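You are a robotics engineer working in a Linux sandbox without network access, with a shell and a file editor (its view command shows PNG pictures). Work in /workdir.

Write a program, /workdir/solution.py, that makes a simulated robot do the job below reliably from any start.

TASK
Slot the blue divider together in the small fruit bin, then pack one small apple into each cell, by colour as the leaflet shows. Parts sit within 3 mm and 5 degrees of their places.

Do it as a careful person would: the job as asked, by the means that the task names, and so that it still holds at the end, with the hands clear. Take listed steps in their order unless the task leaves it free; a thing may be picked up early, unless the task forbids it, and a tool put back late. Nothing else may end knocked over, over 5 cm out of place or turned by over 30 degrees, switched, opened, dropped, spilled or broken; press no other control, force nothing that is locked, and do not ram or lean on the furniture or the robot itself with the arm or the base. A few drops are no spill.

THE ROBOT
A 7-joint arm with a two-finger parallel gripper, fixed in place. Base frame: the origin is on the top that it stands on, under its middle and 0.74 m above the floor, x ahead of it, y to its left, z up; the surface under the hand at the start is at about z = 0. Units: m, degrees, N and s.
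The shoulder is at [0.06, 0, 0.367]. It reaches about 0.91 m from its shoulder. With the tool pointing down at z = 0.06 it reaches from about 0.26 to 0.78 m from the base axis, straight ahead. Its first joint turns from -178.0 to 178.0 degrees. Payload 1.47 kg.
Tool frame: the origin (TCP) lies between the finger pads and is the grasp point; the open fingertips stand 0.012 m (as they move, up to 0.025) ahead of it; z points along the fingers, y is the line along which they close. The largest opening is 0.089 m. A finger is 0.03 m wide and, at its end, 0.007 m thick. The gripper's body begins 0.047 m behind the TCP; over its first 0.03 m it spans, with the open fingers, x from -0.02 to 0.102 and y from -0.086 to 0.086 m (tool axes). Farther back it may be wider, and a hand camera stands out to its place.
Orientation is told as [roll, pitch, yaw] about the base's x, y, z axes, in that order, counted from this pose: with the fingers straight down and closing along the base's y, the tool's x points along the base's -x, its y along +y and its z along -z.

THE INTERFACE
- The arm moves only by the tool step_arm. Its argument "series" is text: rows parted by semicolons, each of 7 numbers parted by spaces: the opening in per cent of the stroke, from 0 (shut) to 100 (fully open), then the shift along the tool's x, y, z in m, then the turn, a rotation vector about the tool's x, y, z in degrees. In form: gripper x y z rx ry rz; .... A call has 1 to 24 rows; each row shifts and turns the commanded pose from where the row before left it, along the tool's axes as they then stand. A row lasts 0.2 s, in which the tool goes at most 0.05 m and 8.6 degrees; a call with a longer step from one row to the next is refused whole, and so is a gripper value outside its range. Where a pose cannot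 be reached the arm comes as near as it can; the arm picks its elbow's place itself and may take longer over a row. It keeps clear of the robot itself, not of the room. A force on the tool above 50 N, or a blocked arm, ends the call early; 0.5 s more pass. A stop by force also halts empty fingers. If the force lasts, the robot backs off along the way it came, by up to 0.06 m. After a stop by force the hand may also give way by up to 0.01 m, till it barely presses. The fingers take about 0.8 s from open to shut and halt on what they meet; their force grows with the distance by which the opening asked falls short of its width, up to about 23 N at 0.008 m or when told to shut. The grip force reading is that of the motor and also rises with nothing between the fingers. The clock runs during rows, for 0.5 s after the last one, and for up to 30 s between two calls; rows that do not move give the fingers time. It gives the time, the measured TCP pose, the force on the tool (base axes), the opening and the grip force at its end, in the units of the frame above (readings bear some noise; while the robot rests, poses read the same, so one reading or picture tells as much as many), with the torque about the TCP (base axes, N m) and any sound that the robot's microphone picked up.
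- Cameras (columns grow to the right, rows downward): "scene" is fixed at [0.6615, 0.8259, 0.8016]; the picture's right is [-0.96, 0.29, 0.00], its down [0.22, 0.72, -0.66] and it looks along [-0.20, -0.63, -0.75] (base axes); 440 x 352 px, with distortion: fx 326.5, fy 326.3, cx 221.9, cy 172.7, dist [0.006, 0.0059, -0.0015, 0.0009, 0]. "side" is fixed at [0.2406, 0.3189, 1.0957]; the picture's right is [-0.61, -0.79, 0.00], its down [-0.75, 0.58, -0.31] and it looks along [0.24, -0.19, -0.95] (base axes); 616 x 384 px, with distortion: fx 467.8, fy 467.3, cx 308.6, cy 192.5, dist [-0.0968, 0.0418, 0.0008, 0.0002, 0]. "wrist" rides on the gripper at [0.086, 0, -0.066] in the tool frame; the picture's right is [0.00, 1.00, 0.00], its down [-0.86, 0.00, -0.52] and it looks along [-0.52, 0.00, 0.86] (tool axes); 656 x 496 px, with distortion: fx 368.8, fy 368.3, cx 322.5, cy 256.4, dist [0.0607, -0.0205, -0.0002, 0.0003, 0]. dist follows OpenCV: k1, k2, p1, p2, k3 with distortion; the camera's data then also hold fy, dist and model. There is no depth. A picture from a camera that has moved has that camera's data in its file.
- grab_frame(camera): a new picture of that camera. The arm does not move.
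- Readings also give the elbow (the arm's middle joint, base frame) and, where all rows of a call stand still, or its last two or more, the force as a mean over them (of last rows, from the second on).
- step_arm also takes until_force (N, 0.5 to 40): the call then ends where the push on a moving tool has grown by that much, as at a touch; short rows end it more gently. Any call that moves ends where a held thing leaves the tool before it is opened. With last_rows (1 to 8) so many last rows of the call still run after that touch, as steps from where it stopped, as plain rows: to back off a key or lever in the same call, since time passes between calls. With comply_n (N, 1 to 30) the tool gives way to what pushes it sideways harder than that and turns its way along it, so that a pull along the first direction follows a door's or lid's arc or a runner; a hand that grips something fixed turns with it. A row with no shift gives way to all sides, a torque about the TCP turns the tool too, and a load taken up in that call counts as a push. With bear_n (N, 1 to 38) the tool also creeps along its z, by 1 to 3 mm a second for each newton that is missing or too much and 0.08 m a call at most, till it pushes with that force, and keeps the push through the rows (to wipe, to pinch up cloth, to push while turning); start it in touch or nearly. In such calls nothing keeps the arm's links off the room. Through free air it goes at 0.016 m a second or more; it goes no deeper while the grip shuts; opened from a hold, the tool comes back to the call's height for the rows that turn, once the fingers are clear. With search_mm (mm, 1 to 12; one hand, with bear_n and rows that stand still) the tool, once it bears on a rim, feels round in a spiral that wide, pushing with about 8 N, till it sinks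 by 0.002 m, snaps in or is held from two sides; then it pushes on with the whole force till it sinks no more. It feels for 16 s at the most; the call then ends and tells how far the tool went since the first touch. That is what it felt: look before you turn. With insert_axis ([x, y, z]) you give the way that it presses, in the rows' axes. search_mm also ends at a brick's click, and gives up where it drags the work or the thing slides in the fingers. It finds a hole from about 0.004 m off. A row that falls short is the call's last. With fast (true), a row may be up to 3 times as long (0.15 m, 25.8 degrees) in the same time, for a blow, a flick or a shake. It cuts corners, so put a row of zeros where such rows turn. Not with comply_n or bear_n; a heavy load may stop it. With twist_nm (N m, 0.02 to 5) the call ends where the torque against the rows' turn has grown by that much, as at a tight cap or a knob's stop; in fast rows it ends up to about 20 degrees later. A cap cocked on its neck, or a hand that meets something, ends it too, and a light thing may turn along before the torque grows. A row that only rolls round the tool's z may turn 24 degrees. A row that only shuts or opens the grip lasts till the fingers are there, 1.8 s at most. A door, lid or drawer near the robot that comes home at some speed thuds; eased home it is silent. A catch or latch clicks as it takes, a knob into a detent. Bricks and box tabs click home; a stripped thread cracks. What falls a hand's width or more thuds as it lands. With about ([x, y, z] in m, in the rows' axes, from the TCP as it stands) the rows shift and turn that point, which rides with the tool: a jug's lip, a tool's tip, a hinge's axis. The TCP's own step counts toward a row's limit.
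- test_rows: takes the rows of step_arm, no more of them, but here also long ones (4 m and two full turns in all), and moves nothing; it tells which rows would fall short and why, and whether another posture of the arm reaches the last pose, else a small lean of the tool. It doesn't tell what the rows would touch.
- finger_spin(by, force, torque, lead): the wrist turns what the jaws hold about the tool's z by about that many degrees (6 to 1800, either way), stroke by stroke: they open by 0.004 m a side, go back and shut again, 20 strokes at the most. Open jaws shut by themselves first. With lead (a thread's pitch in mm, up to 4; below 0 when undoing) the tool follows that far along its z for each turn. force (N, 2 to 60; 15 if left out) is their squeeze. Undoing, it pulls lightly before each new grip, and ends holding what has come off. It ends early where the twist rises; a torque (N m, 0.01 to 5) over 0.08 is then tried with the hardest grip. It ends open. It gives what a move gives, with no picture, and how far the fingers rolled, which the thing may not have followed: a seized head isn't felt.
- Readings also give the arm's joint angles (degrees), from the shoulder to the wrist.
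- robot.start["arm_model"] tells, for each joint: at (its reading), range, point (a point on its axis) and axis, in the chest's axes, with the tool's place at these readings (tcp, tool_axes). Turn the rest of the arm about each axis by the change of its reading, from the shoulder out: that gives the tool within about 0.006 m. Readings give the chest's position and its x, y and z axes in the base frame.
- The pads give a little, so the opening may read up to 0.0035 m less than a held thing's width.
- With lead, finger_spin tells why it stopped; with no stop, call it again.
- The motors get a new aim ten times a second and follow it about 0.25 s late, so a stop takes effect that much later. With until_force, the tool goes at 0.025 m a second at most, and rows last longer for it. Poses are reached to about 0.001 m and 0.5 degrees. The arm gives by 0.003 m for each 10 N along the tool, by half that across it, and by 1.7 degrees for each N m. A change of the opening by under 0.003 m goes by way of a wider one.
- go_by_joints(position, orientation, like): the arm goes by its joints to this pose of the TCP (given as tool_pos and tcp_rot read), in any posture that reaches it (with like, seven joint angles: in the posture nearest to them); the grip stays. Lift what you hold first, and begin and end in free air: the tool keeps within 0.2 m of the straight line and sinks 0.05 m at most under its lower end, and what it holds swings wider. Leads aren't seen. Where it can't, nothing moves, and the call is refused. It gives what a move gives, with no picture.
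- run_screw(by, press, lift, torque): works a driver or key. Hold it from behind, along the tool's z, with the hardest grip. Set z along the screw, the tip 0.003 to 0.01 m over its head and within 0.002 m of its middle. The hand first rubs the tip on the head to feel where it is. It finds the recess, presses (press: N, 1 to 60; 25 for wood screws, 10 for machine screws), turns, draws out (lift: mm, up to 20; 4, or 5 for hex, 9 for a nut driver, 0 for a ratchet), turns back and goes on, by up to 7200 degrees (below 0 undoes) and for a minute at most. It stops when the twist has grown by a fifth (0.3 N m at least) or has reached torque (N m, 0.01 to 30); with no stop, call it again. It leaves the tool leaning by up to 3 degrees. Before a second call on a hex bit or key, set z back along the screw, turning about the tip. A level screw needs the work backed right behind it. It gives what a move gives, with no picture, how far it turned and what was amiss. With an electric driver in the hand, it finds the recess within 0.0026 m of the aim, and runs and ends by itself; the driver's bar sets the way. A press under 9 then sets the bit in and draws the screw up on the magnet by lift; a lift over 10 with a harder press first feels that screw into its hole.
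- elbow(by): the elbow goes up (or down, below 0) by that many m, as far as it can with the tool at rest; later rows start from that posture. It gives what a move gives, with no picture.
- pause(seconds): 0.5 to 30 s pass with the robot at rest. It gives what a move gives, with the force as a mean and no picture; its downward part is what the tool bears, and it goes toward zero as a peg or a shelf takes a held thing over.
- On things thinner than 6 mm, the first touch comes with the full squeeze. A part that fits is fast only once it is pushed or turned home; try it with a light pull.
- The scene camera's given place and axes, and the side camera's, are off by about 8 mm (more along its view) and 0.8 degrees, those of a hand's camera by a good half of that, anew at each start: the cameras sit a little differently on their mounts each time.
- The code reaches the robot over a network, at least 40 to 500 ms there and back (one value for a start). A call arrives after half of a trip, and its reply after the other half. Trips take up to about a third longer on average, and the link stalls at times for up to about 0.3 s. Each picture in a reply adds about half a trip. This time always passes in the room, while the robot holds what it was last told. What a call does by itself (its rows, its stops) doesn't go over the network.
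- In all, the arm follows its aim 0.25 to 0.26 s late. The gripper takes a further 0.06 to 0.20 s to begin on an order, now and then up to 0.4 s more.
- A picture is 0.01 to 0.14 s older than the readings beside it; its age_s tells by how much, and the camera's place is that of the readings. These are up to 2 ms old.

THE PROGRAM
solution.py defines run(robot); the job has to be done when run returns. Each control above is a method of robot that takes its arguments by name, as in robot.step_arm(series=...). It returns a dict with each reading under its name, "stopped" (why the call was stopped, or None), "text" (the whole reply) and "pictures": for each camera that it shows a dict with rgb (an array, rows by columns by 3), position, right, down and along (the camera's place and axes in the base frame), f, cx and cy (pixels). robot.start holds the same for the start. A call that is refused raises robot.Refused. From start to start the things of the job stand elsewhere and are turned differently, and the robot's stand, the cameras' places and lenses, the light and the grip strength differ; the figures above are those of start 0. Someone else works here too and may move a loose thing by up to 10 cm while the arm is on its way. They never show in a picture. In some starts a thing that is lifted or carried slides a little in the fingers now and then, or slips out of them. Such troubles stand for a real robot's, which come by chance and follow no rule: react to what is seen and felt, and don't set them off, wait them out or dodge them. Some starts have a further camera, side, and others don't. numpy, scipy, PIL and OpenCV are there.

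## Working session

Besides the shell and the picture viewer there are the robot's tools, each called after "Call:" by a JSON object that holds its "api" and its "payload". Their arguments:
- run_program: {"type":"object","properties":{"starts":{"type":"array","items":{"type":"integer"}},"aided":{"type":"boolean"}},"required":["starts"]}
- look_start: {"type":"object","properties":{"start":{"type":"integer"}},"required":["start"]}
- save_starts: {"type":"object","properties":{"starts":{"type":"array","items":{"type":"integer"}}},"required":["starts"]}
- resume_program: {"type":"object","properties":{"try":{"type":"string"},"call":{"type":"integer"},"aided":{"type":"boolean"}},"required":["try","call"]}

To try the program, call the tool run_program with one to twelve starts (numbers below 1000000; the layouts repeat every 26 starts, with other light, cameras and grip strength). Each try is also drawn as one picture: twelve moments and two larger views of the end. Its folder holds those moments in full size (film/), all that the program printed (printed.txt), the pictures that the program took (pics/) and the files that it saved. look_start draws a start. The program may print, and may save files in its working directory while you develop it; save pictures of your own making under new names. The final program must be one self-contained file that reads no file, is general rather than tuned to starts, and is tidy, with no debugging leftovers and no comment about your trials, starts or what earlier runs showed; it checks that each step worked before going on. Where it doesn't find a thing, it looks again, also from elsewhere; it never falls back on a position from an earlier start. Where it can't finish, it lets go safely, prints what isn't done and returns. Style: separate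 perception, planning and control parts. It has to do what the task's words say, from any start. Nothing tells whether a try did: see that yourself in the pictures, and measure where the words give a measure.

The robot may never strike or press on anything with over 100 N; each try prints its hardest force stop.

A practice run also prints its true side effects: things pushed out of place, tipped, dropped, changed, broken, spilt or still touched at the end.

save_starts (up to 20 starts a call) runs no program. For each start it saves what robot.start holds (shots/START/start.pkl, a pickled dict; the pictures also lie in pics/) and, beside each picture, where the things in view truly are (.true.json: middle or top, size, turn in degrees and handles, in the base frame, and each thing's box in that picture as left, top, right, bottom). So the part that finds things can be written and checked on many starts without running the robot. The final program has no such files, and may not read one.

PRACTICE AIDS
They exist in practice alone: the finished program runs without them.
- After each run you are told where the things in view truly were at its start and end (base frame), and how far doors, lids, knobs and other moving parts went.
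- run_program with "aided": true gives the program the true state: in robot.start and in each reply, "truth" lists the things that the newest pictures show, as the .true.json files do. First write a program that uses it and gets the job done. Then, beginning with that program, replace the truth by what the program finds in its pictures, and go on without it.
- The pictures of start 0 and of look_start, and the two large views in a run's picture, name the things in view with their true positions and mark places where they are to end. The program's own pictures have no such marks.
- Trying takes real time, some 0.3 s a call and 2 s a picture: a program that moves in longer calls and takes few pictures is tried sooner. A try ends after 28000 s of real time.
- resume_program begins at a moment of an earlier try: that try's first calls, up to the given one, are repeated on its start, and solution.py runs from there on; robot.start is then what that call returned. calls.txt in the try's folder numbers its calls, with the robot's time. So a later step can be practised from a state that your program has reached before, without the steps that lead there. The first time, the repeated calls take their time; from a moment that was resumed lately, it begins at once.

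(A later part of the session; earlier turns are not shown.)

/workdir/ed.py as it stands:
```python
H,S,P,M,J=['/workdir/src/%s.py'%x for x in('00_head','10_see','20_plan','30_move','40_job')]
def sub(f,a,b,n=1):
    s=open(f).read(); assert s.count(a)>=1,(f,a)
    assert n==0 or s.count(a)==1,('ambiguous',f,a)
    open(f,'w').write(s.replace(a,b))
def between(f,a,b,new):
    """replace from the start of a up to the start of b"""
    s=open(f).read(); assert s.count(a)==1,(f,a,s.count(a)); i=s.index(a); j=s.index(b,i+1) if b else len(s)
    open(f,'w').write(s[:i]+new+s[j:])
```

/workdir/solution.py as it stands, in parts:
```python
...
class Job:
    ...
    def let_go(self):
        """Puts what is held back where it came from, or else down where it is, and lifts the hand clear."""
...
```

```bash
cd /workdir && cat mkfinal.py && grep -n "def run" -A45 src/40_job.py | tail -70
```

```text
import ast, glob, re, py_compile
lines = []
for f in sorted(glob.glob('/workdir/src/[0-8]*.py')):
    lines += [l for l in open(f) if not l.lstrip().startswith('note(') and not l.rstrip().endswith('# DEV')]
text = re.sub(r'\n{4,}', '\n\n\n', ''.join(lines)).rstrip() + '\n'
open('/workdir/solution.py', 'w').write(text)
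py_compile.compile('/workdir/solution.py', doraise=True)
tree = ast.parse(text)
used = [n.id for n in ast.walk(tree) if isinstance(n, ast.Name) and isinstance(n.ctx, ast.Load)] + [n.attr for n in ast.walk(tree) if isinstance(n, ast.Attribute) and isinstance(n.ctx, ast.Load)]
defined = [n.name for n in ast.walk(tree) if isinstance(n, (ast.FunctionDef, ast.ClassDef))] + [n.id for n in ast.walk(tree) if isinstance(n, ast.Name) and isinstance(n.ctx, ast.Store)] + [n.attr for n in ast.walk(tree) if isinstance(n, ast.Attribute) and isinstance(n.ctx, ast.Store)] + [a.asname or a.name for n in ast.walk(tree) if isinstance(n, (ast.Import, ast.ImportFrom)) for a in n.names]
print('unused:', sorted({d for d in defined if d not in used and not d.startswith('_') and d != 'run'}))
for fn in ast.walk(tree):
    if isinstance(fn, ast.FunctionDef):
        loads = {n.id for n in ast.walk(fn) if isinstance(n, ast.Name) and isinstance(n.ctx, ast.Load)}
        stores = {n.id for n in ast.walk(fn) if isinstance(n, ast.Name) and isinstance(n.ctx, ast.Store)} | {a.arg for a in fn.args.args}
        if stores - loads - {'_', 'self'}: print(fn.name, 'unused', stores - loads - {'_', 'self'})
import builtins
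args = {a.arg for n in ast.walk(tree) if isinstance(n, ast.arguments) for a in n.args + n.kwonlyargs + [x for x in (n.vararg, n.kwarg) if x]} | {n.name for n in ast.walk(tree) if isinstance(n, ast.ExceptHandler)}
print('undefined:', {n.id for n in ast.walk(tree) if isinstance(n, ast.Name) and isinstance(n.ctx, ast.Load)} - set(defined) - args - set(dir(builtins)))
print('lines', text.count('\n'), 'long:', [(i + 1, len(l)) for i, l in enumerate(text.split('\n')) if len(l) > 120])
654:def run(robot):
655-    job = Job(robot)
656-    try:
657-        job.do()
658-    except Exception as reason:
659-        note(__import__("traceback").format_exc())
660-        print("Stopped, because %s. Not done: %s." % (reason, ", ".join(job.left)))
661-        job.let_go()
662-    else:
663-        print("The divider is in and the apples are packed.")
664-
665-
```

```bash
cd /workdir && wc -l src/* && cat src/00_head.py && cat src/40_job.py
```

```text
   215 src/00_head.py
   680 src/10_see.py
   564 src/20_plan.py
   117 src/30_move.py
   665 src/40_job.py
    63 src/90_dev.py
  2304 total
"""Slot the divider together in the fruit bin and pack the apples as the leaflet shows.

The parts of this file: shapes of the things, perception, planning, control, the job.
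Units are metres, degrees and newtons; places are in the base frame unless told otherwise.
"""
import contextlib
import functools
import itertools
from collections import Counter, namedtuple

import cv2
import numpy as np
from scipy.ndimage import map_coordinates
from scipy.optimize import least_squares, minimize
from scipy.spatial.transform import Rotation

# ======================================================================================
# Shapes of the things
# ======================================================================================

# The bin's frame: origin under its middle, x along its long sides.
BIN_OUTER = np.array([0.1438, 0.1288])    # half sizes of the rim
BIN_INNER = np.array([0.1322, 0.1172])
BIN_RIM = 0.055
BIN_FLOOR = 0.005
GROOVES = np.array([0.044, 0.039])        # their distances from the middle
CELL_PITCH = np.array([0.0884, 0.0784])

# A strip's frame: origin in its middle, x along it, z up.
STRIP_LENGTH = {"long": 0.262, "short": 0.232}
STRIP_HEIGHT = 0.040
STRIP_THICKNESS = 0.003
STRIP_CHAMFER = (0.003, 0.005)
NOTCHES = {"long": (0.044, 1), "short": (0.039, -1)}     # from the middle; in the top or bottom edge
RACK_FLOOR = 0.010
RACK_POSTS, RACK_POST_HEIGHT = (0.07, 0.09), 0.016       # they hold a strip this far from its middle

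APPLE_RADIUS = 0.027
APPLE_MIDDLE = 0.0255                     # height of an apple's middle over what it rests on
APPLE_BULGE = 0.0045                      # it is widest this far above its middle
TRAY_FLOOR = 0.004
APPLE_COLOURS = ("red", "yellow", "green")

# The leaflet's frame: origin in the middle of its foot, x to the reader's right, y away from
# the reader. Places on its sheet are (to the right, up the sheet).
LEAFLET_WIDTH, LEAFLET_SHEET, LEAFLET_DEPTH, LEAFLET_LEAN = 0.420, 0.308, 0.199, 30.7
SKETCHES = [(x, 0.196) for x in (-0.1505, -0.05, 0.05, 0.1505)] + [(-0.1505, 0.065), (0.05, 0.077)]
SKETCH_SIDES = np.array([[0.032, -0.0112], [0.0135, 0.025]])     # half sides of a sketched bin
CLOSE_UP, CLOSE_UP_HALF = np.array([-0.05, 0.0645]), np.array([0.049, 0.049])
PLAN, PLAN_HALF = np.array([0.151, 0.071]), np.array([0.045, 0.040])   # the picture "from above"
STEP_ICONS = ((0.187, 0.2635), (-0.115, 0.132), (-0.0145, 0.132))      # the apple steps' parts

# Boxes, given by their lowest and highest corners.
PLATE = ((-0.140, -0.126, 0.068), (0.140, 0.217, 0.102))      # the arm stands on it
POLE = ((-0.130, 0.120, 0.0), (-0.035, 0.215, 1.2))
COLUMN = ((-0.010, -0.075, 0.0), (0.130, 0.075, 0.44))

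LOW_THINGS = 0.060                        # all but the leaflet and the robot end below this

SIDES = np.array([-1, 1])
UP = np.array([0.0, 0.0, 1.0])
TOOL_DOWN = np.diag([-1.0, 1.0, -1.0])


class Setback(Exception):
    """A step did not work out; it may be tried again after a new look."""


class OutOfReach(Setback):
    """No pose or route was found that the arm reaches and that keeps it clear of things."""


class Unfinished(Exception):
    """A step that the job depends on could not be done."""


class Pose(namedtuple("Pose", "p R")):
    """A frame: its origin, and its axes as columns."""

    def apply(self, points):
        return np.asarray(points, float) @ self.R.T + self.p

    def local(self, points):
        return (np.asarray(points, float) - self.p) @ self.R

    def __matmul__(self, other):
        return Pose(self.apply(other.p), self.R @ other.R)

    def inverse(self):
        return Pose(-self.p @ self.R, self.R.T)

    def shifted(self, by):
        return Pose(self.p + by, self.R)

    def at_height(self, z):
        return self.shifted((z - self.p[2]) * UP)

    @property
    def heading(self):
        return bearing(self.R[:, 0])


def turn_by(vector):
    return cv2.Rodrigues(np.radians(np.asarray(vector, float)))[0]


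def turn(axis, degrees):
    return turn_by(degrees * np.eye(3)["xyz".index(axis)])


def turn_between(a, b):
    """The rotation vector, in a's axes, that takes the axes a to b."""
    return Rotation.from_matrix(a.T @ b).as_rotvec(degrees=True)


def upright(x, y, z, heading):
    return Pose(np.array([x, y, z], float), turn("z", heading))


def rolled(degrees, about=0.0):
    """A turn about the line along x at the height given."""
    return Pose(about * UP, turn("x", degrees)) @ upright(0, 0, -about, 0)


def roll_of(pose):
    """By how much the frame is turned about its x from having its y level."""
    return np.degrees(np.arctan2(pose.R[2, 1], pose.R[2, 2]))


def unit(v):
    return v / np.linalg.norm(v, axis=-1, keepdims=True)


def bearing(v):
    return np.degrees(np.arctan2(v[1], v[0]))


def wrap(degrees):
    return (degrees + 180.0) % 360.0 - 180.0


def level_distance(a, b):
    return float(np.linalg.norm((a - b)[:2]))


def turned_like(pose, other):
    """The pose, or the same turned half round, whichever heads more like the other."""
    return pose @ upright(0, 0, 0, 180 * (abs(wrap(pose.heading - other.heading)) > 90))


def grid(*axes):
    return np.array(list(itertools.product(*axes)), float)


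def box_distance(points, box):
    low, high = np.array(box)
    over = np.maximum(low - points, points - high)
    return np.linalg.norm(np.maximum(over, 0), axis=-1) + np.minimum(over.max(-1), 0)


def bin_corners():
    rim = grid(BIN_OUTER[0] * SIDES, BIN_OUTER[1] * SIDES, [BIN_RIM])
    return np.vstack([rim, rim * [0.98, 0.98, 0.0]])


def strip_corners(kind):
    x, z, (dx, dz) = STRIP_LENGTH[kind] / 2, STRIP_HEIGHT / 2, STRIP_CHAMFER
    faces = [-STRIP_THICKNESS / 2, STRIP_THICKNESS / 2]
    return np.vstack([grid([-x, x], faces, [dz - z, z - dz]), grid([dx - x, x - dx], faces, [-z, z])])


def strip_face(kind):
    """Points all over a strip."""
    return grid(STRIP_LENGTH[kind] * np.linspace(-0.5, 0.5, 45), [0], STRIP_HEIGHT * np.linspace(-0.5, 0.5, 5))


def bin_surface():
    """Points all over the bin's floor, the inner and outer faces of its walls and the ribs of its grooves."""
    along, heights = np.linspace(-1, 1, 45), np.linspace(BIN_FLOOR, BIN_RIM, 6)
    floor = grid(along * BIN_INNER[0], along * BIN_INNER[1], [BIN_FLOOR])
    square = np.vstack([grid(along, SIDES, heights), grid(SIDES, along, heights)])
    ribs = [slot.pose.apply(grid((STRIP_LENGTH[slot.kind] / 2 - 0.007) * SIDES, 0.005 * SIDES, [-0.02, 0, 0.02]))
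            for slot in SLOTS]
    return np.vstack([floor, square * [*BIN_INNER, 1], square * [*BIN_OUTER, 1], *ribs])


def rack_slot():
    """Points on the rack's floor and posts round a strip that stands in it, in the strip's frame."""
    floor = grid(np.linspace(-0.095, 0.095, 33), np.linspace(-0.024, 0.024, 9), [0])
    along = np.outer(SIDES, np.linspace(*RACK_POSTS, 3)).ravel()
    posts = grid(along, np.linspace(-0.01, 0.01, 5), [RACK_POST_HEIGHT / 2, RACK_POST_HEIGHT])
    return np.vstack([floor, posts]) - STRIP_HEIGHT / 2 * UP


def on_sheet(places):
    """Places on the leaflet's sheet as points in the leaflet's frame."""
    lean = np.radians(LEAFLET_LEAN)
    return np.asarray(places, float) @ np.array([[1, 0, 0], [0, np.sin(lean), np.cos(lean)]])


Slot = namedtuple("Slot", "kind pose")    # where a strip belongs, in the bin's frame
SLOTS = ([Slot("long", upright(0, y, BIN_FLOOR + STRIP_HEIGHT / 2, 0)) for y in GROOVES[1] * SIDES]
         + [Slot("short", upright(x, 0, BIN_FLOOR + STRIP_HEIGHT / 2, 90)) for x in GROOVES[0] * SIDES])
CELLS = list(itertools.product((-1, 0, 1), repeat=2))


def cell_middle(cell):
    """Where the middle of a cell's apple belongs, in the bin's frame."""
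    return np.append(CELL_PITCH * cell, BIN_FLOOR + APPLE_MIDDLE)


def cell_at(point):
    return min(CELLS, key=lambda cell: level_distance(cell_middle(cell), point))


# ======================================================================================
# The job
# ======================================================================================

TRIES = 5
CENTRED = 0.0015              # how far from its cell's middle an apple may be left

# What the hand holds: its pose in the tool, points of its shape, the least opening that it leaves
# and how it was taken.
Load = namedtuple("Load", "in_hand points least_width grasp")


class Scout:
    """Finds the things with the cameras, and keeps track of where they are."""

    def __init__(self, robot, arm, planner):
        self.arm, self.planner = arm, planner
        self.first_pictures = {name: picture for name, picture in robot.start["pictures"].items() if name != "wrist"}
        self.mounts = {}
        self.load = None
        self.bin = self.bin_view = self.strip_left_at = None
        self.racked, self.rack_slots, self.filled_slots = [], [], []
        self.sightings = []

    # ---- looking ---------------------------------------------------------------------

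    def travel(self, goal):
        """Moves the tool to the goal through free air. An arm that gets in its own way is set upright first."""
        opening = round(self.arm.width, 3) if self.load else self.arm.opening
        for _ in range(2):
            poses = self.planner.route(self.arm.aim, goal, opening, self.load and self.load.points)
            if self.arm.send(poses + poses[-1:]):
                return
            if "blocked" not in self.arm.stopped:
                break
            note("!! BLOCKED", self.arm.joints, to_polar(self.arm.pose))
            self.get_ready()
        raise Setback("the arm stopped: %s" % self.arm.stopped)

    def get_ready(self):
        """Takes the arm up into the open air, with its elbow upright."""
        ready = ready_pose(self.arm.pose)
        self.arm.send(self.arm.path((self.arm.pose.at_height(ready.p[2]), 0.04)))
        self.arm.take_posture(ready, self.planner.posture(ready))

    def look(self, camera="wrist"):
        return View(self.arm.picture(camera), self.mounts.get(camera))

    def look_at(self, target, distance, near=None, **wishes):
        if self.load:
            wishes.update(opening=self.arm.width, load=self.load.points)
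        else:
            self.arm.opening = OPEN
        goal = self.planner.view_pose(target, distance, near or self.arm.aim, **wishes)
        self.travel(goal)
        if not self.load:
            self.straighten_elbow(goal)
        return self.look()

    def straighten_elbow(self, here):
        """Swings the elbow upright if it has strayed: here, or in the open air if there is no room here."""
        posture = self.planner.posture(here)
        note("  joints", self.arm.joints - posture)
        if np.abs(posture - self.arm.joints).max() > 20 and self.planner.can_swing(self.arm.joints, posture):
            self.arm.take_posture(here, posture)
        if np.abs(posture - self.arm.joints).max() > 60:
            note("!! POSTURE")
            self.travel(ready_pose(here))
            self.get_ready()
            self.travel(here)
            note("  joints after", self.arm.joints - posture)

    def wide_views(self, last_place):
        """Ever more views in which to search for a thing."""
        if last_place is None:
            yield from (View(picture, self.mounts.get(name)) for name, picture in self.first_pictures.items())
        else:
            with contextlib.suppress(Setback):
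                yield self.look_at(last_place, 0.45)
        yield from (self.look(name) for name in self.first_pictures)
        for radius, slant, azimuths in ((0.40, 0, (0, 45, 90, -45, -90)), (0.70, 0.7, (-75, -45, -15, 15, 45, 75))):
            for around in azimuths:
                place = from_polar([around, radius, 0, 0, 0, 0]).p
                with contextlib.suppress(Setback):
                    yield self.look_at(place, 0.48, facing=unit(UP - slant * turn("z", around)[:, 0]))

    def locate(self, what, places, spot, measure):
        """What measure finds at one of the places, or else at one that spot sees in a wide view."""
        wide = (place for view in self.wide_views(places[0] if places else None) for place in spot(view)
                if in_work_area(getattr(place, "p", place)))
        for place in itertools.chain(places, wide):
            try:
                found = measure(place)
            except Setback:
                continue
            if found is not None:
                return found
        raise Unfinished("%s was not found" % what)

    # ---- the first round ---------------------------------------------------------------

    def survey(self):
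        """Finds the bin, reads the leaflet and calibrates the cameras."""
        self.get_ready()
        self.bin = self.locate("the bin", [], self.bin_places, self.rough_bin)
        self.align_fixed_cameras()
        leaflet_view, (plan, order) = self.locate("the leaflet", [], self.leaflet_places, self.study_leaflet)
        self.bin, self.mounts["wrist"] = self.locate("the bin", [self.bin.p], self.bin_places, self.calibrate)
        self.align_fixed_cameras()
        leaflet_view.set_mount(self.mounts["wrist"])
        self.planner.leaflet = spot_leaflet(leaflet_view, self.planner.leaflet.p, 0.025) or self.planner.leaflet
        self.planner.leaflet_margin = 0.002
        self.bin = turned_like(self.bin, self.planner.leaflet)
        note("bin", self.bin.p, self.bin.heading, self.mounts["wrist"], "leaflet", self.planner.leaflet.apply([0, 0.1025, 0]), "".join(c[0] for c in plan.values()), order)
        return plan, order

    def align_fixed_cameras(self):
        for name, picture in self.first_pictures.items():
            self.mounts[name] = align_on_bin(View(picture), self.bin)

    def bin_places(self, view):
        pose = spot_bin(view)
        return [] if pose is None else [pose.p]

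    def rough_bin(self, place):
        return spot_bin(self.look_at(place + BIN_RIM * UP, 0.38))

    def calibrate(self, place):
        """The bin's pose and the hand camera's mount, from views round, beside and close over it."""
        side = np.sign(to_polar(self.arm.aim)[3]) or 1.0
        views, rough = [], None
        for wrist, distance, aside in ((90, 0.36, 0), (90, 0.33, 0.12), (90, 0.33, -0.12), (90, 0.2, 0),
                                       (-90, 0.2, 0), (-90, 0.33, 0.12), (-90, 0.33, -0.12)):
            near = from_polar([azimuth(place), 0.4, 0.3, side * wrist, 0, 0])
            views.append(self.look_at(place + BIN_RIM * UP + aside * near.R[:, 1], distance, near,
                                      turn_cost=0.1, lean_cost=0.3 if distance < 0.25 else 0.03))
            rough = rough or spot_bin(views[0])
            if rough is None:
                return None
            place = rough.p
        return calibrate_on_bin(views, rough)

    def leaflet_places(self, view):
        pose = spot_leaflet(view, self.bin.p, 0.5)
        return [] if pose is None else [pose]
< truncated lines 368-596 >
...nd lifts the hand clear."""
        self.lift_clear()
        if self.holding():
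            grasp = self.scout.load.grasp
            with contextlib.suppress(Setback):
                self.scout.travel(grasp.pose.shifted(grasp.lift[-1]))
            origin = self.arm.aim.at_height(grasp.pose.p[2])
            with contextlib.suppress(Setback):
                self.arm.feel(4, (origin.shifted(0.02 * UP), 0.005), (origin.shifted(-0.005 * UP), 0.0015))
            self.arm.grip(self.arm.width + 0.01)
            self.lift_clear()
        self.scout.load = None

    def carry_to(self, placing):
        """Carries the load to over its place in the bin; gives the tool's pose for setting it there."""
        for _ in range(3):
            goal = placing()
            self.scout.travel(goal.shifted(0.11 * UP))
            if not self.holding():
                raise Setback("it slipped out of the fingers")
            if bin_is_there(self.scout.look(), self.scout.bin):
                return goal
            note("BIN NOT THERE")
            before = self.scout.bin
            self.scout.inspect_bin()
            if level_distance(before.p, self.scout.bin.p) < 0.002:
                break
        goal = placing()
        self.scout.travel(goal.shifted(0.11 * UP))
        return goal

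    def drag(self, spot, shift):
        """Presses the shut fingertips lightly on a thing's top and draws them along."""
        goal = self.planner.pressing(upright(*spot, bearing(shift) + 90))
        self.arm.opening = 0
        self.scout.travel(goal.at_height(TRAVEL_HEIGHT))
        self.arm.settle(goal.shifted(0.05 * UP))
        if self.arm.feel(2.5, (goal.shifted(0.008 * UP), 0.005), (goal.shifted(-0.012 * UP), 0.001)):
            note("!! DRAG", self.arm.error_from(goal) * [1e3, 1e3, 1e3, 1, 1, 1], shift)
            self.arm.send(self.arm.path((self.arm.aim.shifted(shift), 0.002)), bear_n=3)
        self.lift_clear()

    # ---- the divider -------------------------------------------------------------------

    def build_divider(self):
        self.scout.inspect_bin()
        for slot in SLOTS:
            if not any(self.attempt(self.fill_slot, slot) for _ in range(2 * TRIES)):
                raise Unfinished("a %s strip could not be set into its grooves" % slot.kind)
            self.scout.filled_slots.append(slot)
            self.scout.strip_left_at = None

    def fill_slot(self, slot):
        """Takes the next step towards a strip in the slot; true once one stands all the way down in it."""
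        if self.scout.strip_left_at is not None:
            self.scout.inspect_bin()
            if slot_is_filled(self.scout.bin_view, self.scout.bin, slot) and self.press_home(slot):
                return True
        strip = self.scout.find_strip(slot.kind)
        try:
            if not strip.stray:
                self.take_racked_strip(strip, slot)
            elif not self.take_stray_strip(strip, slot):
                self.lay_strip_on_corner(strip, slot)
                return False
            self.insert_strip(slot)
        finally:
            self.scout.strip_left_at = self.arm.pose.p * [1, 1, 0] + BIN_RIM / 2 * UP
        self.scout.inspect_bin()
        return slot_is_filled(self.scout.bin_view, self.scout.bin, slot) and self.press_home(slot)

    def take_racked_strip(self, strip, slot):
        grasp = self.planner.strip_grasp(strip, self.scout.bin @ slot.pose)
        self.approach(grasp)
        if not strip_is_there(self.scout.look(), strip) and self.planner.times_tried(grasp.pose) < 2:
            raise Setback("the strip is no longer in its place")
        self.pinch_strip(strip, grasp)
        self.scout.forget_strip(strip)

    def take_stray_strip(self, strip, slot):
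        """Takes it by its top edge if the fingers can get at that; false if they cannot."""
        try:
            grasp = self.planner.scoop_grasp(strip, self.scout.bin @ slot.pose, self.scout.clutter())
        except OutOfReach:
            return False
        self.approach(grasp)
        self.scout.look()  # DEV
        self.pinch_strip(strip, grasp)
        self.renew_grip(strip.kind)
        return True

    def renew_grip(self, kind):
        """Stands the held strip on the bin's rim and grips it anew, level and at the full depth."""
        in_hand = self.scout.load.in_hand
        goal = self.carry_to(lambda: self.planner.strip_placing(
            in_hand, kind, *[chord.shifted(STRIP_HEIGHT / 2 * UP) for chord in corner_chords(self.scout.bin)]))
        self.arm.settle(goal.shifted(0.04 * UP))
        self.arm.feel(3, (goal.shifted(0.02 * UP), 0.005), (goal.shifted(-0.006 * UP), 0.0015))
        note("on rim", self.arm.error_from(goal) * [1e3, 1e3, 1e3, 1, 1, 1])
        self.arm.grip(0.008)
        self.arm.settle(goal)
        self.arm.grip(0)
        self.arm.rise(0.06)

    def pinch_strip(self, strip, grasp):
        if self.arm.feel(4 if strip.stray else 6, (grasp.pose, 0.005)):
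            raise Setback("the fingers met something beside the strip")
        self.pick_up("strip", grasp, strip_corners(strip.kind), 0.001, 0.011)

    def lay_strip_on_corner(self, strip, slot):
        """Lifts a fallen strip by its long edges and lays it where a finger can get under it."""
        grasp = self.planner.edge_grasp(strip, self.scout.clutter())
        self.approach(grasp)
        if self.arm.feel(3, (grasp.pose.shifted(-0.012 * grasp.pose.R[:, 2]), 0.005), (grasp.pose, 0.001)):
            note("touched", self.arm.error_from(grasp.pose) * [1e3, 1e3, 1e3, 1, 1, 1])
            if self.arm.error_from(grasp.pose)[2] < -0.010:
                raise Setback("the fingers met something beside the strip")
            self.arm.rise(0.001)
        self.scout.look()  # DEV
        self.pick_up("strip", grasp, strip_corners(strip.kind), 0.001, STRIP_HEIGHT + 0.004)
        goal = self.carry_to(lambda: self.planner.corner_placing(
            strip, self.scout.load.in_hand, self.scout.bin, self.scout.bin @ slot.pose, self.scout.clutter()))
        self.arm.settle(goal.shifted(0.03 * UP))
        self.arm.feel(2.5, (goal.shifted(0.008 * UP), 0.004), (goal.shifted(-0.01 * UP), 0.001))
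        note("laid", self.arm.error_from(goal) * [1e3, 1e3, 1e3, 1, 1, 1], self.arm.width)
        self.release(STRIP_HEIGHT + 0.01)

    def insert_strip(self, slot):
        in_hand = self.scout.load.in_hand
        for _ in range(3):
            goal = self.carry_to(lambda: self.planner.strip_placing(in_hand, slot.kind, self.scout.bin @ slot.pose))
            try:
                goal = self.thread_strip(goal, slot)
                break
            except Setback:
                note("THREADING", __import__("sys").exc_info()[1])
                if not self.holding():
                    raise
                self.arm.move(goal.shifted(0.11 * UP), 0.005)
                self.scout.inspect_bin()
        else:
            raise Setback("the strip did not enter its grooves")
        self.arm.feel(6, (goal.shifted(0.006 * UP), 0.004), (goal.shifted(-0.003 * UP), 0.002))
        note("inserted", self.arm.error_from(goal) * [1e3, 1e3, 1e3, 1, 1, 1])
        self.scout.look()  # DEV
        self.release(0.018)

    def thread_strip(self, goal, slot):
        """Feels the strip's ends past the rim and into their grooves; gives the goal as corrected."""
        home, height, step = self.scout.bin @ slot.pose, 0.064, 0.004
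        self.arm.settle(goal.shifted(0.072 * UP))
        self.arm.probe(self.arm.aim, 8)
        free = self.arm.wrench
        for _ in range(24):
            if self.arm.probe(goal.shifted(height * UP), 8):
                raise Setback("the strip stands on something")
            push, torque = (self.arm.wrench - free) @ home.R
            torque = torque + np.cross(home.local(goal.p), push)
            relief = strip_relief(push, torque, slot.kind, height > 0.042)
            note("  thread", round(height * 1000), push.round(1), torque.round(2), (self.arm.error_from(goal) * [1e3, 1e3, 1e3, 1, 1, 1]).round(1), relief and "RELIEF %s %.2f" % (relief.p * 1000, relief.heading))
            if relief is None:
                height -= step
                if height < 0.03:
                    return goal
            else:
                self.arm.probe(goal.shifted((height + step) * UP), 8)
                goal = home @ relief @ home.inverse() @ goal
                self.arm.probe(goal.shifted((height + step) * UP), 8)
        raise Setback("the strip's ends find no way in")

    def press_home(self, slot):
        """Presses the strip down with the shut fingers; true if it then stands on the bin's floor."""
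        self.arm.opening = 0
        for places, allowed in (([0.0], 0.0015), ([-0.085, 0.085, 0.0], 0.003)):
            for along in places:
                goal = self.planner.pressing(self.scout.bin @ slot.pose @ upright(along, 0, STRIP_HEIGHT / 2, 0))
                self.scout.travel(goal.shifted(0.04 * UP))
                self.arm.feel(8, (goal.shifted(0.006 * UP), 0.005), (goal.shifted(-0.004 * UP), 0.0015))
                height = self.arm.pose.p[2] - goal.p[2]
                note("pressed", along, round(height * 1000, 1))
                self.arm.move(goal.shifted(0.05 * UP))
            if height < allowed:
                return True
        return False

    # ---- the apples --------------------------------------------------------------------

    def pack_apples(self, plan, order):
        cells, moves = sorted(CELLS, key=lambda cell: order.index(plan[cell])), Counter()
        if not any(self.attempt(self.pack_next_apple, plan, cells, moves) for _ in range(2 * TRIES * len(CELLS))):
            raise Unfinished("the apples could not all be packed")
        if len(self.centred) < len(CELLS):
            raise Unfinished("an apple does not stay in the middle of its cell")

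    def pack_next_apple(self, plan, cells, moves):
        """Looks into the bin and packs or rights one apple; true if there is nothing left to do."""
        packed = self.review_cells()
        off_middle = [cell for cell in packed if cell not in self.centred and moves[cell, cell] < TRIES]
        move = next_apple_move(plan, cells, packed, off_middle)
        if move is None:
            return True
        source, cell = move
        moves[move] += 1
        if moves[move] > TRIES:
            raise Unfinished("a %s apple could not be set into its cell" % plan[cell])
        self.centred.pop(source, None)
        if source is None:
            self.take_loose_apple(plan[cell], cell)
        else:
            self.take_packed_apple(packed[source], source, cell)
        self.set_apple_down(cell)
        return False

    def review_cells(self):
        """The apples in the bin by their cells; those not known to be centred are measured from close by."""
        self.scout.inspect_bin()
        packed = self.scout.packed_apples()
        note("packed", " ".join("%s%s%s" % (a.colour[0], c, np.round(1000 * (self.scout.bin.local(a.middle) - cell_middle(c))[:2], 1)) for c, a in packed.items()))
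        places = {cell: self.scout.bin.local(apple.middle) for cell, apple in packed.items()}
        self.centred = {cell: place for cell, place in self.centred.items()
                        if cell in places and level_distance(place, places[cell]) < CENTRED}
        for cell in [cell for cell in packed if cell not in self.centred]:
            packed[cell] = self.scout.packed_apple(packed[cell]) or packed[cell]
            note("close", cell, 1000 * (self.scout.bin.local(packed[cell].middle) - cell_middle(cell)), "apple-truth", _truth_offset(packed[cell].middle))
            if level_distance(self.scout.bin.local(packed[cell].middle), cell_middle(cell)) < CENTRED:
                self.centred[cell] = places[cell]
        return packed

    def take_loose_apple(self, colour, cell):
        apple = None
        for _ in range(3):
            before, (apple, others) = apple, self.scout.find_apple(colour)
            grasp = self.planner.apple_grasp(apple, others, self.scout.fixtures(), self.scout.bin, cell)
            note("apple", colour, apple.middle)
            self.approach(grasp)
            found_twice = before is not None and level_distance(before.middle, apple.middle) < 0.002
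            if found_twice or apple_is_there(self.scout.look(), apple):
                break
            note("APPLE NOT THERE")
            self.arm.move(grasp.high)
        else:
            raise Setback("the apple does not stay in its place")
        self.grasp_apple(grasp)
        self.scout.forget_apple_at(apple.middle)

    def take_packed_apple(self, apple, source, cell):
        """Takes an apple that is in the bin. One that leaves the fingers no room is rolled from the walls."""
        try:
            if is_perched(apple):
                grasp = self.planner.apple_grasp(apple, [], self.scout.fixtures(), self.scout.bin, cell)
            else:
                grasp = self.planner.cell_grasp(apple, self.scout.bin, source, cell)
            self.approach(grasp)
            self.grasp_apple(grasp)
        except Setback:
            inward = (self.scout.bin.apply(cell_middle(source)) - apple.middle) * [1, 1, 0]
            if self.scout.load is None and not is_perched(apple) and np.linalg.norm(inward) > 0.005:
                self.lift_clear()
                self.drag(apple.middle - inward / 2 + 0.03 * UP, 2 * inward)
            raise

    def grasp_apple(self, grasp):
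        if self.arm.feel(5, (grasp.pose, 0.005)) and self.arm.pose.p[2] - grasp.pose.p[2] > 0.005:
            raise Setback("the fingers met something beside the apple")
        self.pick_up("apple", grasp, grid(*[[-0.02, 0.02]] * 2, [-0.02, APPLE_RADIUS]), 0.04, 0.063)

    def set_apple_down(self, cell):
        load = self.scout.load
        self.carry_to(lambda: self.planner.apple_placing(load.in_hand, self.scout.bin, cell)[0])
        goal, widest = self.planner.apple_placing(load.in_hand, self.scout.bin, cell)
        self.arm.settle(goal.shifted(0.056 * UP))
        self.arm.feel(2.5, (goal.shifted(0.006 * UP), 0.005), (goal.shifted(-0.008 * UP), 0.001))
        note("set down", cell, self.arm.error_from(goal) * [1e3, 1e3, 1e3, 1, 1, 1], self.arm.width, "widest", widest, "wrist", wrist_turn(goal))
        if self.arm.pose.p[2] - goal.p[2] > 0.010:
            raise Setback("the apple met something above the cell's floor")
        self.arm.settle(goal.at_height(self.arm.pose.p[2] + 0.0003))
        note("settled", self.arm.error_from(goal) * [1e3, 1e3, 1e3, 1, 1, 1])
        self.release(max(min(self.arm.width + 0.008, widest - 0.002), self.arm.width + 0.003))


def run(robot):
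    job = Job(robot)
    try:
        job.do()
    except Exception as reason:
        note(__import__("traceback").format_exc())
        print("Stopped, because %s. Not done: %s." % (reason, ", ".join(job.left)))
        job.let_go()
    else:
        print("The divider is in and the apples are packed.")
```

```bash
cd /workdir && sed -n 148,385p src/40_job.py
```

```text
        """A view of the leaflet from the front and what it says; the planner learns its place."""
        self.planner.leaflet, self.planner.leaflet_margin = rough, 0.04
        view = self.look_at(rough.apply(on_sheet([0.03, 0.14])), 0.38, facing=rough.R @ np.cross(*on_sheet(np.eye(2))))
        self.planner.leaflet, self.planner.leaflet_margin = spot_leaflet(view, rough.p, 0.15), 0.015
        reading = self.planner.leaflet and read_leaflet(view, self.planner.leaflet)
        return reading and (view, reading)

    # ---- the things, as they are now -----------------------------------------------------

    def inspect_bin(self):
        def measure(place):
            view = self.look_at(place * [1, 1, 0] + BIN_RIM * UP, 0.31)
            pose = fit_bin(view, self.bin)
            if pose is None:
                rough = spot_bin(view)
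                pose = rough and fit_bin(view, turned_like(rough, self.bin).at_height(self.bin.p[2]))
            return pose and (pose, view)

        before = self.bin  # DEV
        self.bin, self.bin_view = self.locate("the bin", [self.bin.p], self.bin_places, measure)
        note("bin moved", before.local(self.bin.p) * 1000, round(self.bin.heading - before.heading, 2))

    def packed_apples(self):
        """The apples in the bin by their cells: from the last look at it, and closer ones where in doubt."""
        packed = self.apples_by_cell(self.bin_view)
        for cell in CELLS:
            if cell not in packed and not cell_is_empty(self.bin_view, self.bin, cell):
                note("closer look at", cell)
                packed = {**self.apples_by_cell(self.look_at(self.bin.apply(cell_middle(cell)), 0.22)), **packed}
        return packed

    def apples_by_cell(self, view):
        apples = find_apples(view, self.bin.p[2] + BIN_FLOOR + APPLE_MIDDLE)
        apples.sort(key=lambda apple: len(apple.outline))
        return {cell_at(self.bin.local(apple.middle)): apple for apple in apples if self.in_bin(apple.middle)}

    def packed_apple(self, apple):
        """A packed apple, measured from right above."""
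        view = self.look_at(apple.middle, 0.2)
        return measure_apple(view, apple.colour, apple.middle, finely=True) if bin_is_there(view, self.bin) else None

    def in_bin(self, points):
        return (np.abs(self.bin.local(points)[..., :2]) < BIN_OUTER).all(-1)

    def on_leaflet(self, view, point):
        return behind_leaflet(view, self.planner.leaflet, point)

    def strips_in_place(self):
        return self.racked + [Strip(slot.kind, self.bin @ slot.pose) for slot in self.filled_slots]

    def fixtures(self):
        """Points on the bin, on the rack and on the strips that are in place."""
        strips = [strip.pose.apply(strip_face(strip.kind)) for strip in self.strips_in_place()]
        rack = [slot.apply(rack_slot()) for slot in self.rack_slots]
        return np.vstack([self.bin.apply(bin_surface()), *rack, *strips])

    def clutter(self):
        """Points on the fixtures and on the apples."""
        ball = APPLE_RADIUS * grid([-0.7, 0, 0.7], [-0.7, 0, 0.7], [0, 1.2])
        return np.vstack([self.fixtures(), *[apple.middle + ball for apple in self.sightings]])

    def racked_strips(self, view):
        """The strips that the view shows standing in the rack; they are remembered for later."""
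        strips = find_standing_strips(view, self.bin.p[2] + RACK_FLOOR)
        strips = [strip for strip in strips if not self.in_bin(strip.pose.p)]
        self.racked = [strip for strip in self.racked if not strip_is_gone(view, strip)]
        for strip in strips:
            self.forget_strip(strip)
            offsets = np.abs([strip.pose.local(slot.p) for slot in self.rack_slots] or np.zeros((0, 3)))
            if (offsets[:, 0] > 0.015).any():
                self.rack_slots = []
            if not self.rack_slots or offsets[:, 1].min() > 0.015:
                self.rack_slots.append(upright(*strip.pose.p, strip.pose.heading))
        self.racked += strips
        note("strips", [(s.kind, s.pose.p, round(float(s.pose.heading), 1), round(roll_of(s.pose))) for s in strips])
        return strips

    def forget_strip(self, strip):
        self.racked = [other for other in self.racked if abs(strip.pose.local(other.pose.p)[1]) > 0.025]

    def stray_strip(self, kind, view, place):
        """The strip of the kind that has fallen near the place, if the view shows one; else None."""
        def outline(view, place, reach):
            def keep(point):
                return level_distance(point, place) < reach and not self.on_leaflet(view, point)

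            return stray_outline(view, self.strips_in_place(), self.bin, keep)

        first = outline(view, place, 0.25)
        if first is None:
            return None
        rough = stray_place(first)
        views = [self.look_at(rough.p, 0.34, facing=unit(UP + slant * rough.R[:, 1])) for slant in (0, -0.4, 0.4)]
        for seen in [view] + views:
            self.loose_apples(seen)
            self.racked_strips(seen)
        outlines = list(filter(None, [outline(seen, rough.p, 0.15) for seen in views]))
        return fit_stray_strip(outlines, kind) if len(outlines) > 1 else None

    def find_strip(self, kind):
        """The next strip of the kind: one that fell or was laid down, or else the nearest in the rack."""
        def spot(view):
            def keep(points):
                near = (np.linalg.norm(points - self.bin.p, axis=1) < 0.6) & in_work_area(points)
                return near & ~self.in_bin(points) & [not self.on_leaflet(view, point) for point in points]

            place = spot_colour(view, "blue", RACK_FLOOR + STRIP_HEIGHT / 2, keep)
            return [] if place is None else [place]

        def measure(place):
            for distance in (0.37, 0.44):
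                view = self.look_at(place, distance)
                wanted = [strip for strip in self.racked_strips(view) if strip.kind == kind]
                if self.strip_left_at is not None or (not wanted and distance > 0.4):
                    stray = self.stray_strip(kind, view, place)
                    if stray:
                        return stray
                if wanted:
                    return min(wanted, key=lambda strip: np.linalg.norm(strip.pose.p[:2] - SHOULDER))
                place = ([spotted for spotted in spot(view) if level_distance(spotted, place) < 0.25] + [place])[0]
            return None

        places = [] if self.strip_left_at is None else [self.strip_left_at]
        if self.rack_slots:
            in_rack = [strip.pose for strip in self.racked] or self.rack_slots
            places += [np.mean([pose.p for pose in in_rack], axis=0), self.bin.p]
        return self.locate("a %s strip" % kind, places, spot, measure)

    def loose_apples(self, view):
        """The apples outside the bin in the view; they are remembered for later."""
        apples = [apple for apple in find_apples(view, self.bin.p[2] + TRAY_FLOOR + APPLE_MIDDLE)
                  if not self.in_bin(apple.middle) and not self.on_leaflet(view, apple.middle)]
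        for apple in apples:
            self.forget_apple_at(apple.middle)
        self.sightings += apples
        return apples

    def forget_apple_at(self, place):
        self.sightings = [apple for apple in self.sightings if level_distance(apple.middle, place) > 0.04]

    def find_apple(self, colour):
        """An apple of the colour outside the bin, measured from right above, and its neighbours."""
        def nearest_first(apples):
            places = [apple.middle for apple in apples if apple.colour == colour]
            return sorted(places, key=lambda place: level_distance(place, self.bin.p))

        def measure(place):
            for _ in range(3):
                self.forget_apple_at(place)
                seen = self.loose_apples(self.look_at(place, 0.2))
                wanted = [apple for apple in seen if apple.colour == colour]
                if not wanted:
                    return None
                apple = min(wanted, key=lambda apple: level_distance(apple.middle, place))
                if level_distance(apple.middle, place) < 0.025:
                    return apple, [other for other in self.sightings if other is not apple]
                place = apple.middle
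            return None

        return self.locate("a %s apple" % colour, nearest_first(self.sightings),
                           lambda view: nearest_first(self.loose_apples(view)), measure)


class Job:
    """The steps of the job, each checked before the next."""

    def __init__(self, robot):
        self.arm = Arm(robot)
        self.planner = Planner(robot.start)
        self.scout = Scout(robot, self.arm, self.planner)
        self.centred = {}
        self.left = ["reading the leaflet", "the divider", "packing the apples"]

    def do(self):
        plan, order = self.scout.survey()
        self.left.pop(0)
        self.build_divider()
        self.left.pop(0)
        self.pack_apples(plan, order)
        self.left.pop(0)

    def attempt(self, step, *arguments):
        """Runs a step and gives its result; after a setback that is None, with the hand empty and clear."""
        try:
            return step(*arguments)
        except Setback as setback:
            note("SETBACK", setback)
            print("Looking again, because %s." % setback)
            self.let_go()
            return None

    # ---- holding things ----------------------------------------------------------------

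    def approach(self, grasp):
        self.planner.tried.append(grasp.pose)
        self.arm.opening = grasp.opening
        self.scout.travel(grasp.high)
        self.arm.settle(grasp.near)

    def pick_up(self, thing, grasp, points, least_width, most_width):
        """Shuts the fingers and, if what they hold is as wide as it should be, lifts it."""
        self.arm.grip(0)
        if not least_width < self.arm.width < most_width:
            note("width", self.arm.width)
            self.arm.grip(grasp.opening)
            raise Setback("the fingers missed the %s" % thing)
        in_hand = grasp.in_hand.shifted(-grasp.pose.local(self.arm.pose.p) * [1, 0, 1])
        self.scout.load = Load(in_hand, in_hand.apply(points), least_width, grasp)
        note("gripped", thing, self.arm.width, in_hand.p * 1000, "polar", to_polar(grasp.pose))
        self.scout.look()  # DEV
        legs = zip(map(self.arm.aim.shifted, grasp.lift), (0.005, 0.005, 0.02))
        self.arm.follow(self.arm.path(*legs))
        self.scout.look()  # DEV

    def holding(self):
        return self.scout.load is not None and self.arm.width > self.scout.load.least_width

    def release(self, opening):
        self.arm.grip(opening)
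        self.scout.load = None
        self.arm.follow(self.arm.path((self.arm.aim.shifted(0.04 * UP), 0.008), (self.arm.aim.shifted(0.1 * UP), 0.02)))

    def lift_clear(self):
        self.arm.send(self.arm.path((self.arm.pose.at_height(max(self.arm.pose.p[2], TRAVEL_HEIGHT)), 0.01)))

    def let_go(self):
        """Puts what is held back where it came from, or else down where it is, and lifts the hand clear."""
        self.lift_clear()
        if self.holding():
            grasp = self.scout.load.grasp
            with contextlib.suppress(Setback):
                self.scout.travel(grasp.pose.shifted(grasp.lift[-1]))
            origin = self.arm.aim.at_height(grasp.pose.p[2])
            with contextlib.suppress(Setback):
                self.arm.feel(4, (origin.shifted(0.02 * UP), 0.005), (origin.shifted(-0.005 * UP), 0.0015))
            self.arm.grip(self.arm.width + 0.01)
            self.lift_clear()
        self.scout.load = None
```

```bash
cd /workdir && cat src/30_move.py; cat dev/finalerr.py; cat src/90_dev.py
```

```text
# ======================================================================================
# Control
# ======================================================================================

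class Arm:
    """Moves the tool through poses.

    Rows count from the pose that was last commanded, and the arm follows that pose only to within
    a dead band. So the commanded pose is tracked, and drawn gently towards the measured one.
    """

    DEAD_BAND = np.array([0.0006] * 3 + [0.3] * 3)

    def __init__(self, robot):
        self.robot = robot
        self.opening = OPEN
        self.take(robot.start)

    def take(self, reply, aim=None):
        axes = Rotation.from_euler("xyz", reply["tcp_rot"], degrees=True).as_matrix()
        self.pose = Pose(np.array(reply["tool_pos"], float), axes @ TOOL_DOWN)
        self.joints = np.array(reply["joint angles"], float)
        self.wrench = np.array([reply["ft_force"], reply["torque"]], float)
        self.width = reply["gripper_width"]
        self.stopped = reply.get("stopped")
        if aim is None or self.stopped:
            self.aim = self.pose
        else:
            error = self.error_from(aim)
            change = error - 0.7 * np.clip(error, -self.DEAD_BAND, self.DEAD_BAND)
            self.aim = aim @ Pose(change[:3], turn_by(change[3:]))

    def error_from(self, goal):
        return np.append(goal.local(self.pose.p), turn_between(goal.R, self.pose.R))

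    def send(self, poses, **stops):
        """Runs through the poses; false if the robot stopped early."""
        for first in range(0, len(poses), 24):
            rows, last = [], self.aim
            for pose in poses[first:first + 24]:
                row = [100 * min(self.opening / OPEN, 1), *last.local(pose.p), *turn_between(last.R, pose.R)]
                rows.append(" ".join("%.5f" % number for number in row))
                last = pose
            self.take(self.robot.step_arm(series=";".join(rows), **stops), last)
            if self.stopped:
                return False
        return True

    def path(self, *legs):
        """The poses of straight moves, each given as (goal, length of a row)."""
        poses = [self.aim]
        for goal, step in legs:
            start = poses[-1]
            rotation = turn_between(start.R, goal.R)
            count = int(np.ceil(max(np.linalg.norm(goal.p - start.p) / step, np.linalg.norm(rotation) / 7.5, 1)))
            poses += [Pose(start.p + (goal.p - start.p) * k / count, start.R @ turn_by(rotation * k / count))
                      for k in range(1, count + 1)]
        return poses[1:]

    def follow(self, poses):
        if not self.send(poses + poses[-1:]):
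            raise Setback("the arm stopped: %s" % self.stopped)

    def move(self, goal, step=0.04):
        self.follow(self.path((goal, step)))

    def rise(self, by, step=0.02):
        self.move(self.aim.shifted(by * UP), step)

    def settle(self, goal):
        """Moves to the goal and corrects what is left over beyond the dead band."""
        for _ in range(3):
            self.move(goal, 0.025)
            if (np.abs(self.error_from(goal)) < 1.2 * self.DEAD_BAND).all():
                return
        if (np.abs(self.error_from(goal)) > 5 * self.DEAD_BAND).any():
            raise Setback("the arm fell short of its goal")

    def probe(self, goal, force):
        """Moves gently to the goal and rests there, so that the wrench is a mean; true if it was stopped."""
        poses = self.path((goal, 0.002))
        return not self.send(poses + poses[-1:] * 4, until_force=force)

    def feel(self, force, *legs):
        """Makes the straight moves till something pushes back with the force; true if it did.

        A touch counts once it is felt twice at the same place.
        """
        poses, touch = self.path(*legs), None
        while not self.send(poses, until_force=force):
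            if touch is not None and np.linalg.norm(self.pose.p - touch) < 0.002:
                return True
            touch = self.pose.p
            passed = np.argmin([np.linalg.norm(pose.p - touch) for pose in poses])
            poses = poses[min(passed + 1, len(poses) - 1):]
        if np.linalg.norm(self.pose.p - poses[-1].p) > 0.006:
            raise Setback("the arm fell short of its goal")
        return False

    def grip(self, opening):
        self.opening = opening
        self.send([self.aim] * 2)

    def take_posture(self, goal, joints):
        """Goes to the goal by the joints, into the posture nearest to those given."""
        angles = Rotation.from_matrix(goal.R @ TOOL_DOWN).as_euler("xyz", degrees=True)
        try:
            self.take(self.robot.go_by_joints(
                position=goal.p.tolist(), orientation=angles.tolist(), like=joints.tolist()))
        except self.robot.Refused:
            note("!! REFUSED", __import__("sys").exc_info()[1])
            self.move(goal)

    def picture(self, camera):
        return self.robot.grab_frame(camera=camera)["pictures"][camera]


import sys,re,glob; sys.path.insert(0,'/workdir')
from lib import *
def nums(s): return np.append(np.array(s.split(),float),0)[:2]
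A=[];F=[]
for d in sorted(sum([glob.glob('/workdir/runs/%s*'%a) for a in sys.argv[1:]],[])):
    run=d.split('/')[-1]
    try: B,m=mount_of(run)
    except Exception: continue
    last={}; first={}; n=0
    for l in open(d+'/log.txt'):
        k=re.search(r'close \((.*), (.*)\) \[(.*)\] apple-truth \[(.*)\]',l)
        n+='gripped apple' in l
        if k:
            c=k[1],k[2]; last[c]=np.linalg.norm(nums(k[3])-nums(k[4])@B.R[:2,:2]); first.setdefault(c,last[c])
    print(run,n,np.sort(list(last.values()))[-3:].round(1),'first',np.sort(list(first.values()))[-3:].round(1)); A+=last.values(); F+=first.values()
print(np.percentile(A,[50,90,97,100]),'first',np.percentile(F,[50,90,97,100]))


# ---- development hooks (not part of the final file) ----
np.set_printoptions(precision=4, suppress=True, linewidth=200)
_log = open("log.txt", "w")
_state = {"calls": 0, "t": 0}


def note(*a):
    print("[%d %.0fs]" % (_state["calls"], _state["t"]), *a, file=_log, flush=True)


def _truth_offset(p):
    d = [p - t["centre"] for t in _state.get("truth", []) if t["name"] == "small apple"]
    return 1000 * min(d, key=np.linalg.norm) if d else None


class _Spy:
    def __init__(self, robot):
        self._r = robot; self.start = robot.start; self.Refused = robot.Refused; self._last = robot.start

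    def __getattr__(self, name):
        f = getattr(self._r, name)

        def call(**kw):
            r = f(**kw); _state["calls"] += 1
            if "tool_pos" in r:
                self._last = r; _state["t"] = r["time"]
                if r["stopped"] and "as much as was asked" not in r["stopped"]: note("  STOP", r["stopped"][:150])
                extra = [l for l in r["text"].split("\n") if "sound" in l or "short" in l or "hear" in l]
                if extra: note("  TEXT", extra)
            if "truth" in r:
                _state["truth"] = r["truth"]; _state["all"] = r["truth"] + _state.get("all", [])[:200]
            if name == "grab_frame" and "truth" in r and self._last["gripper_width"] < 0.06:
                P = Pose(np.array(self._last["tool_pos"]), Rotation.from_euler("xyz", self._last["tcp_rot"], degrees=True).as_matrix() @ TOOL_DOWN)
                for t in r["truth"]:
                    if ("apple" in t["name"] or "divider" in t["name"]) and np.linalg.norm(P.local(t["centre"])) < 0.04:
                        note("  truth in hand", P.local(t["centre"]), "tilt", t["tilt"])
            return r
        return call


def _score():
    T = _state.get("truth", [])
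    b = [t for t in T if t["name"] == "small fruit bin"]
    if not b: return
    B = upright(*b[0]["centre"][:2], 0, b[0]["yaw"])
    inb = lambda t: (np.abs(B.local(t["centre"])[:2]) < BIN_OUTER).all()
    st = [(round(1000 * min(np.linalg.norm(B.local(t["centre"]) - s.pose.p) for s in SLOTS), 1), t["tilt"]) for t in T if "divider" in t["name"] and inb(t)]
    ap = [(round(1000 * min(level_distance(B.local(t["centre"]), cell_middle(c)) for c in CELLS), 1), t["tilt"]) for t in T if t["name"] == "small apple" and inb(t)]
    note("!! SCORE strips", len(st), max([s[0] for s in st] or [0]), "tilt", max([s[1] for s in st] or [0]), "apples", len(ap), sorted(float(a[0]) for a in ap)[-3:], "tilts", sorted(a[1] for a in ap)[-2:])


_run = run


def run(robot):
    import traceback
    try:
        _run(_Spy(robot))
        _score()
    except Exception:
        note(traceback.format_exc()); print("CRASH", traceback.format_exc()[-600:])
```

```bash
cd /workdir && python3 - <<'EOF'
from ed import *
sub(J,'''        print("Stopped, because %s. Not done: %s." % (reason, ", ".join(job.left)))
        job.let_go()
''','''        print("Stopped, because %s. Not done: %s." % (reason, ", ".join(job.left)))
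        with contextlib.suppress(Setback, robot.Refused):
            job.let_go()
''')
EOF
python3 mkfinal.py; grep -nE "note\(|DEV|DBG|SIZES|__import__|truth|open\(|imwrite|start [0-9]|trial|earlier run" solution.py; grep -n "print(" solution.py; md5sum solution.py; cp solution.py final_v1.py
```

```text
unused: []
undefined: set()
lines 2200 long: []
1894:            print("Looking again, because %s." % setback)
2196:        print("Stopped, because %s. Not done: %s." % (reason, ", ".join(job.left)))
2200:        print("The divider is in and the apples are packed.")
034310b05486aa13b7d6f9ae8131ba2f  solution.py
```

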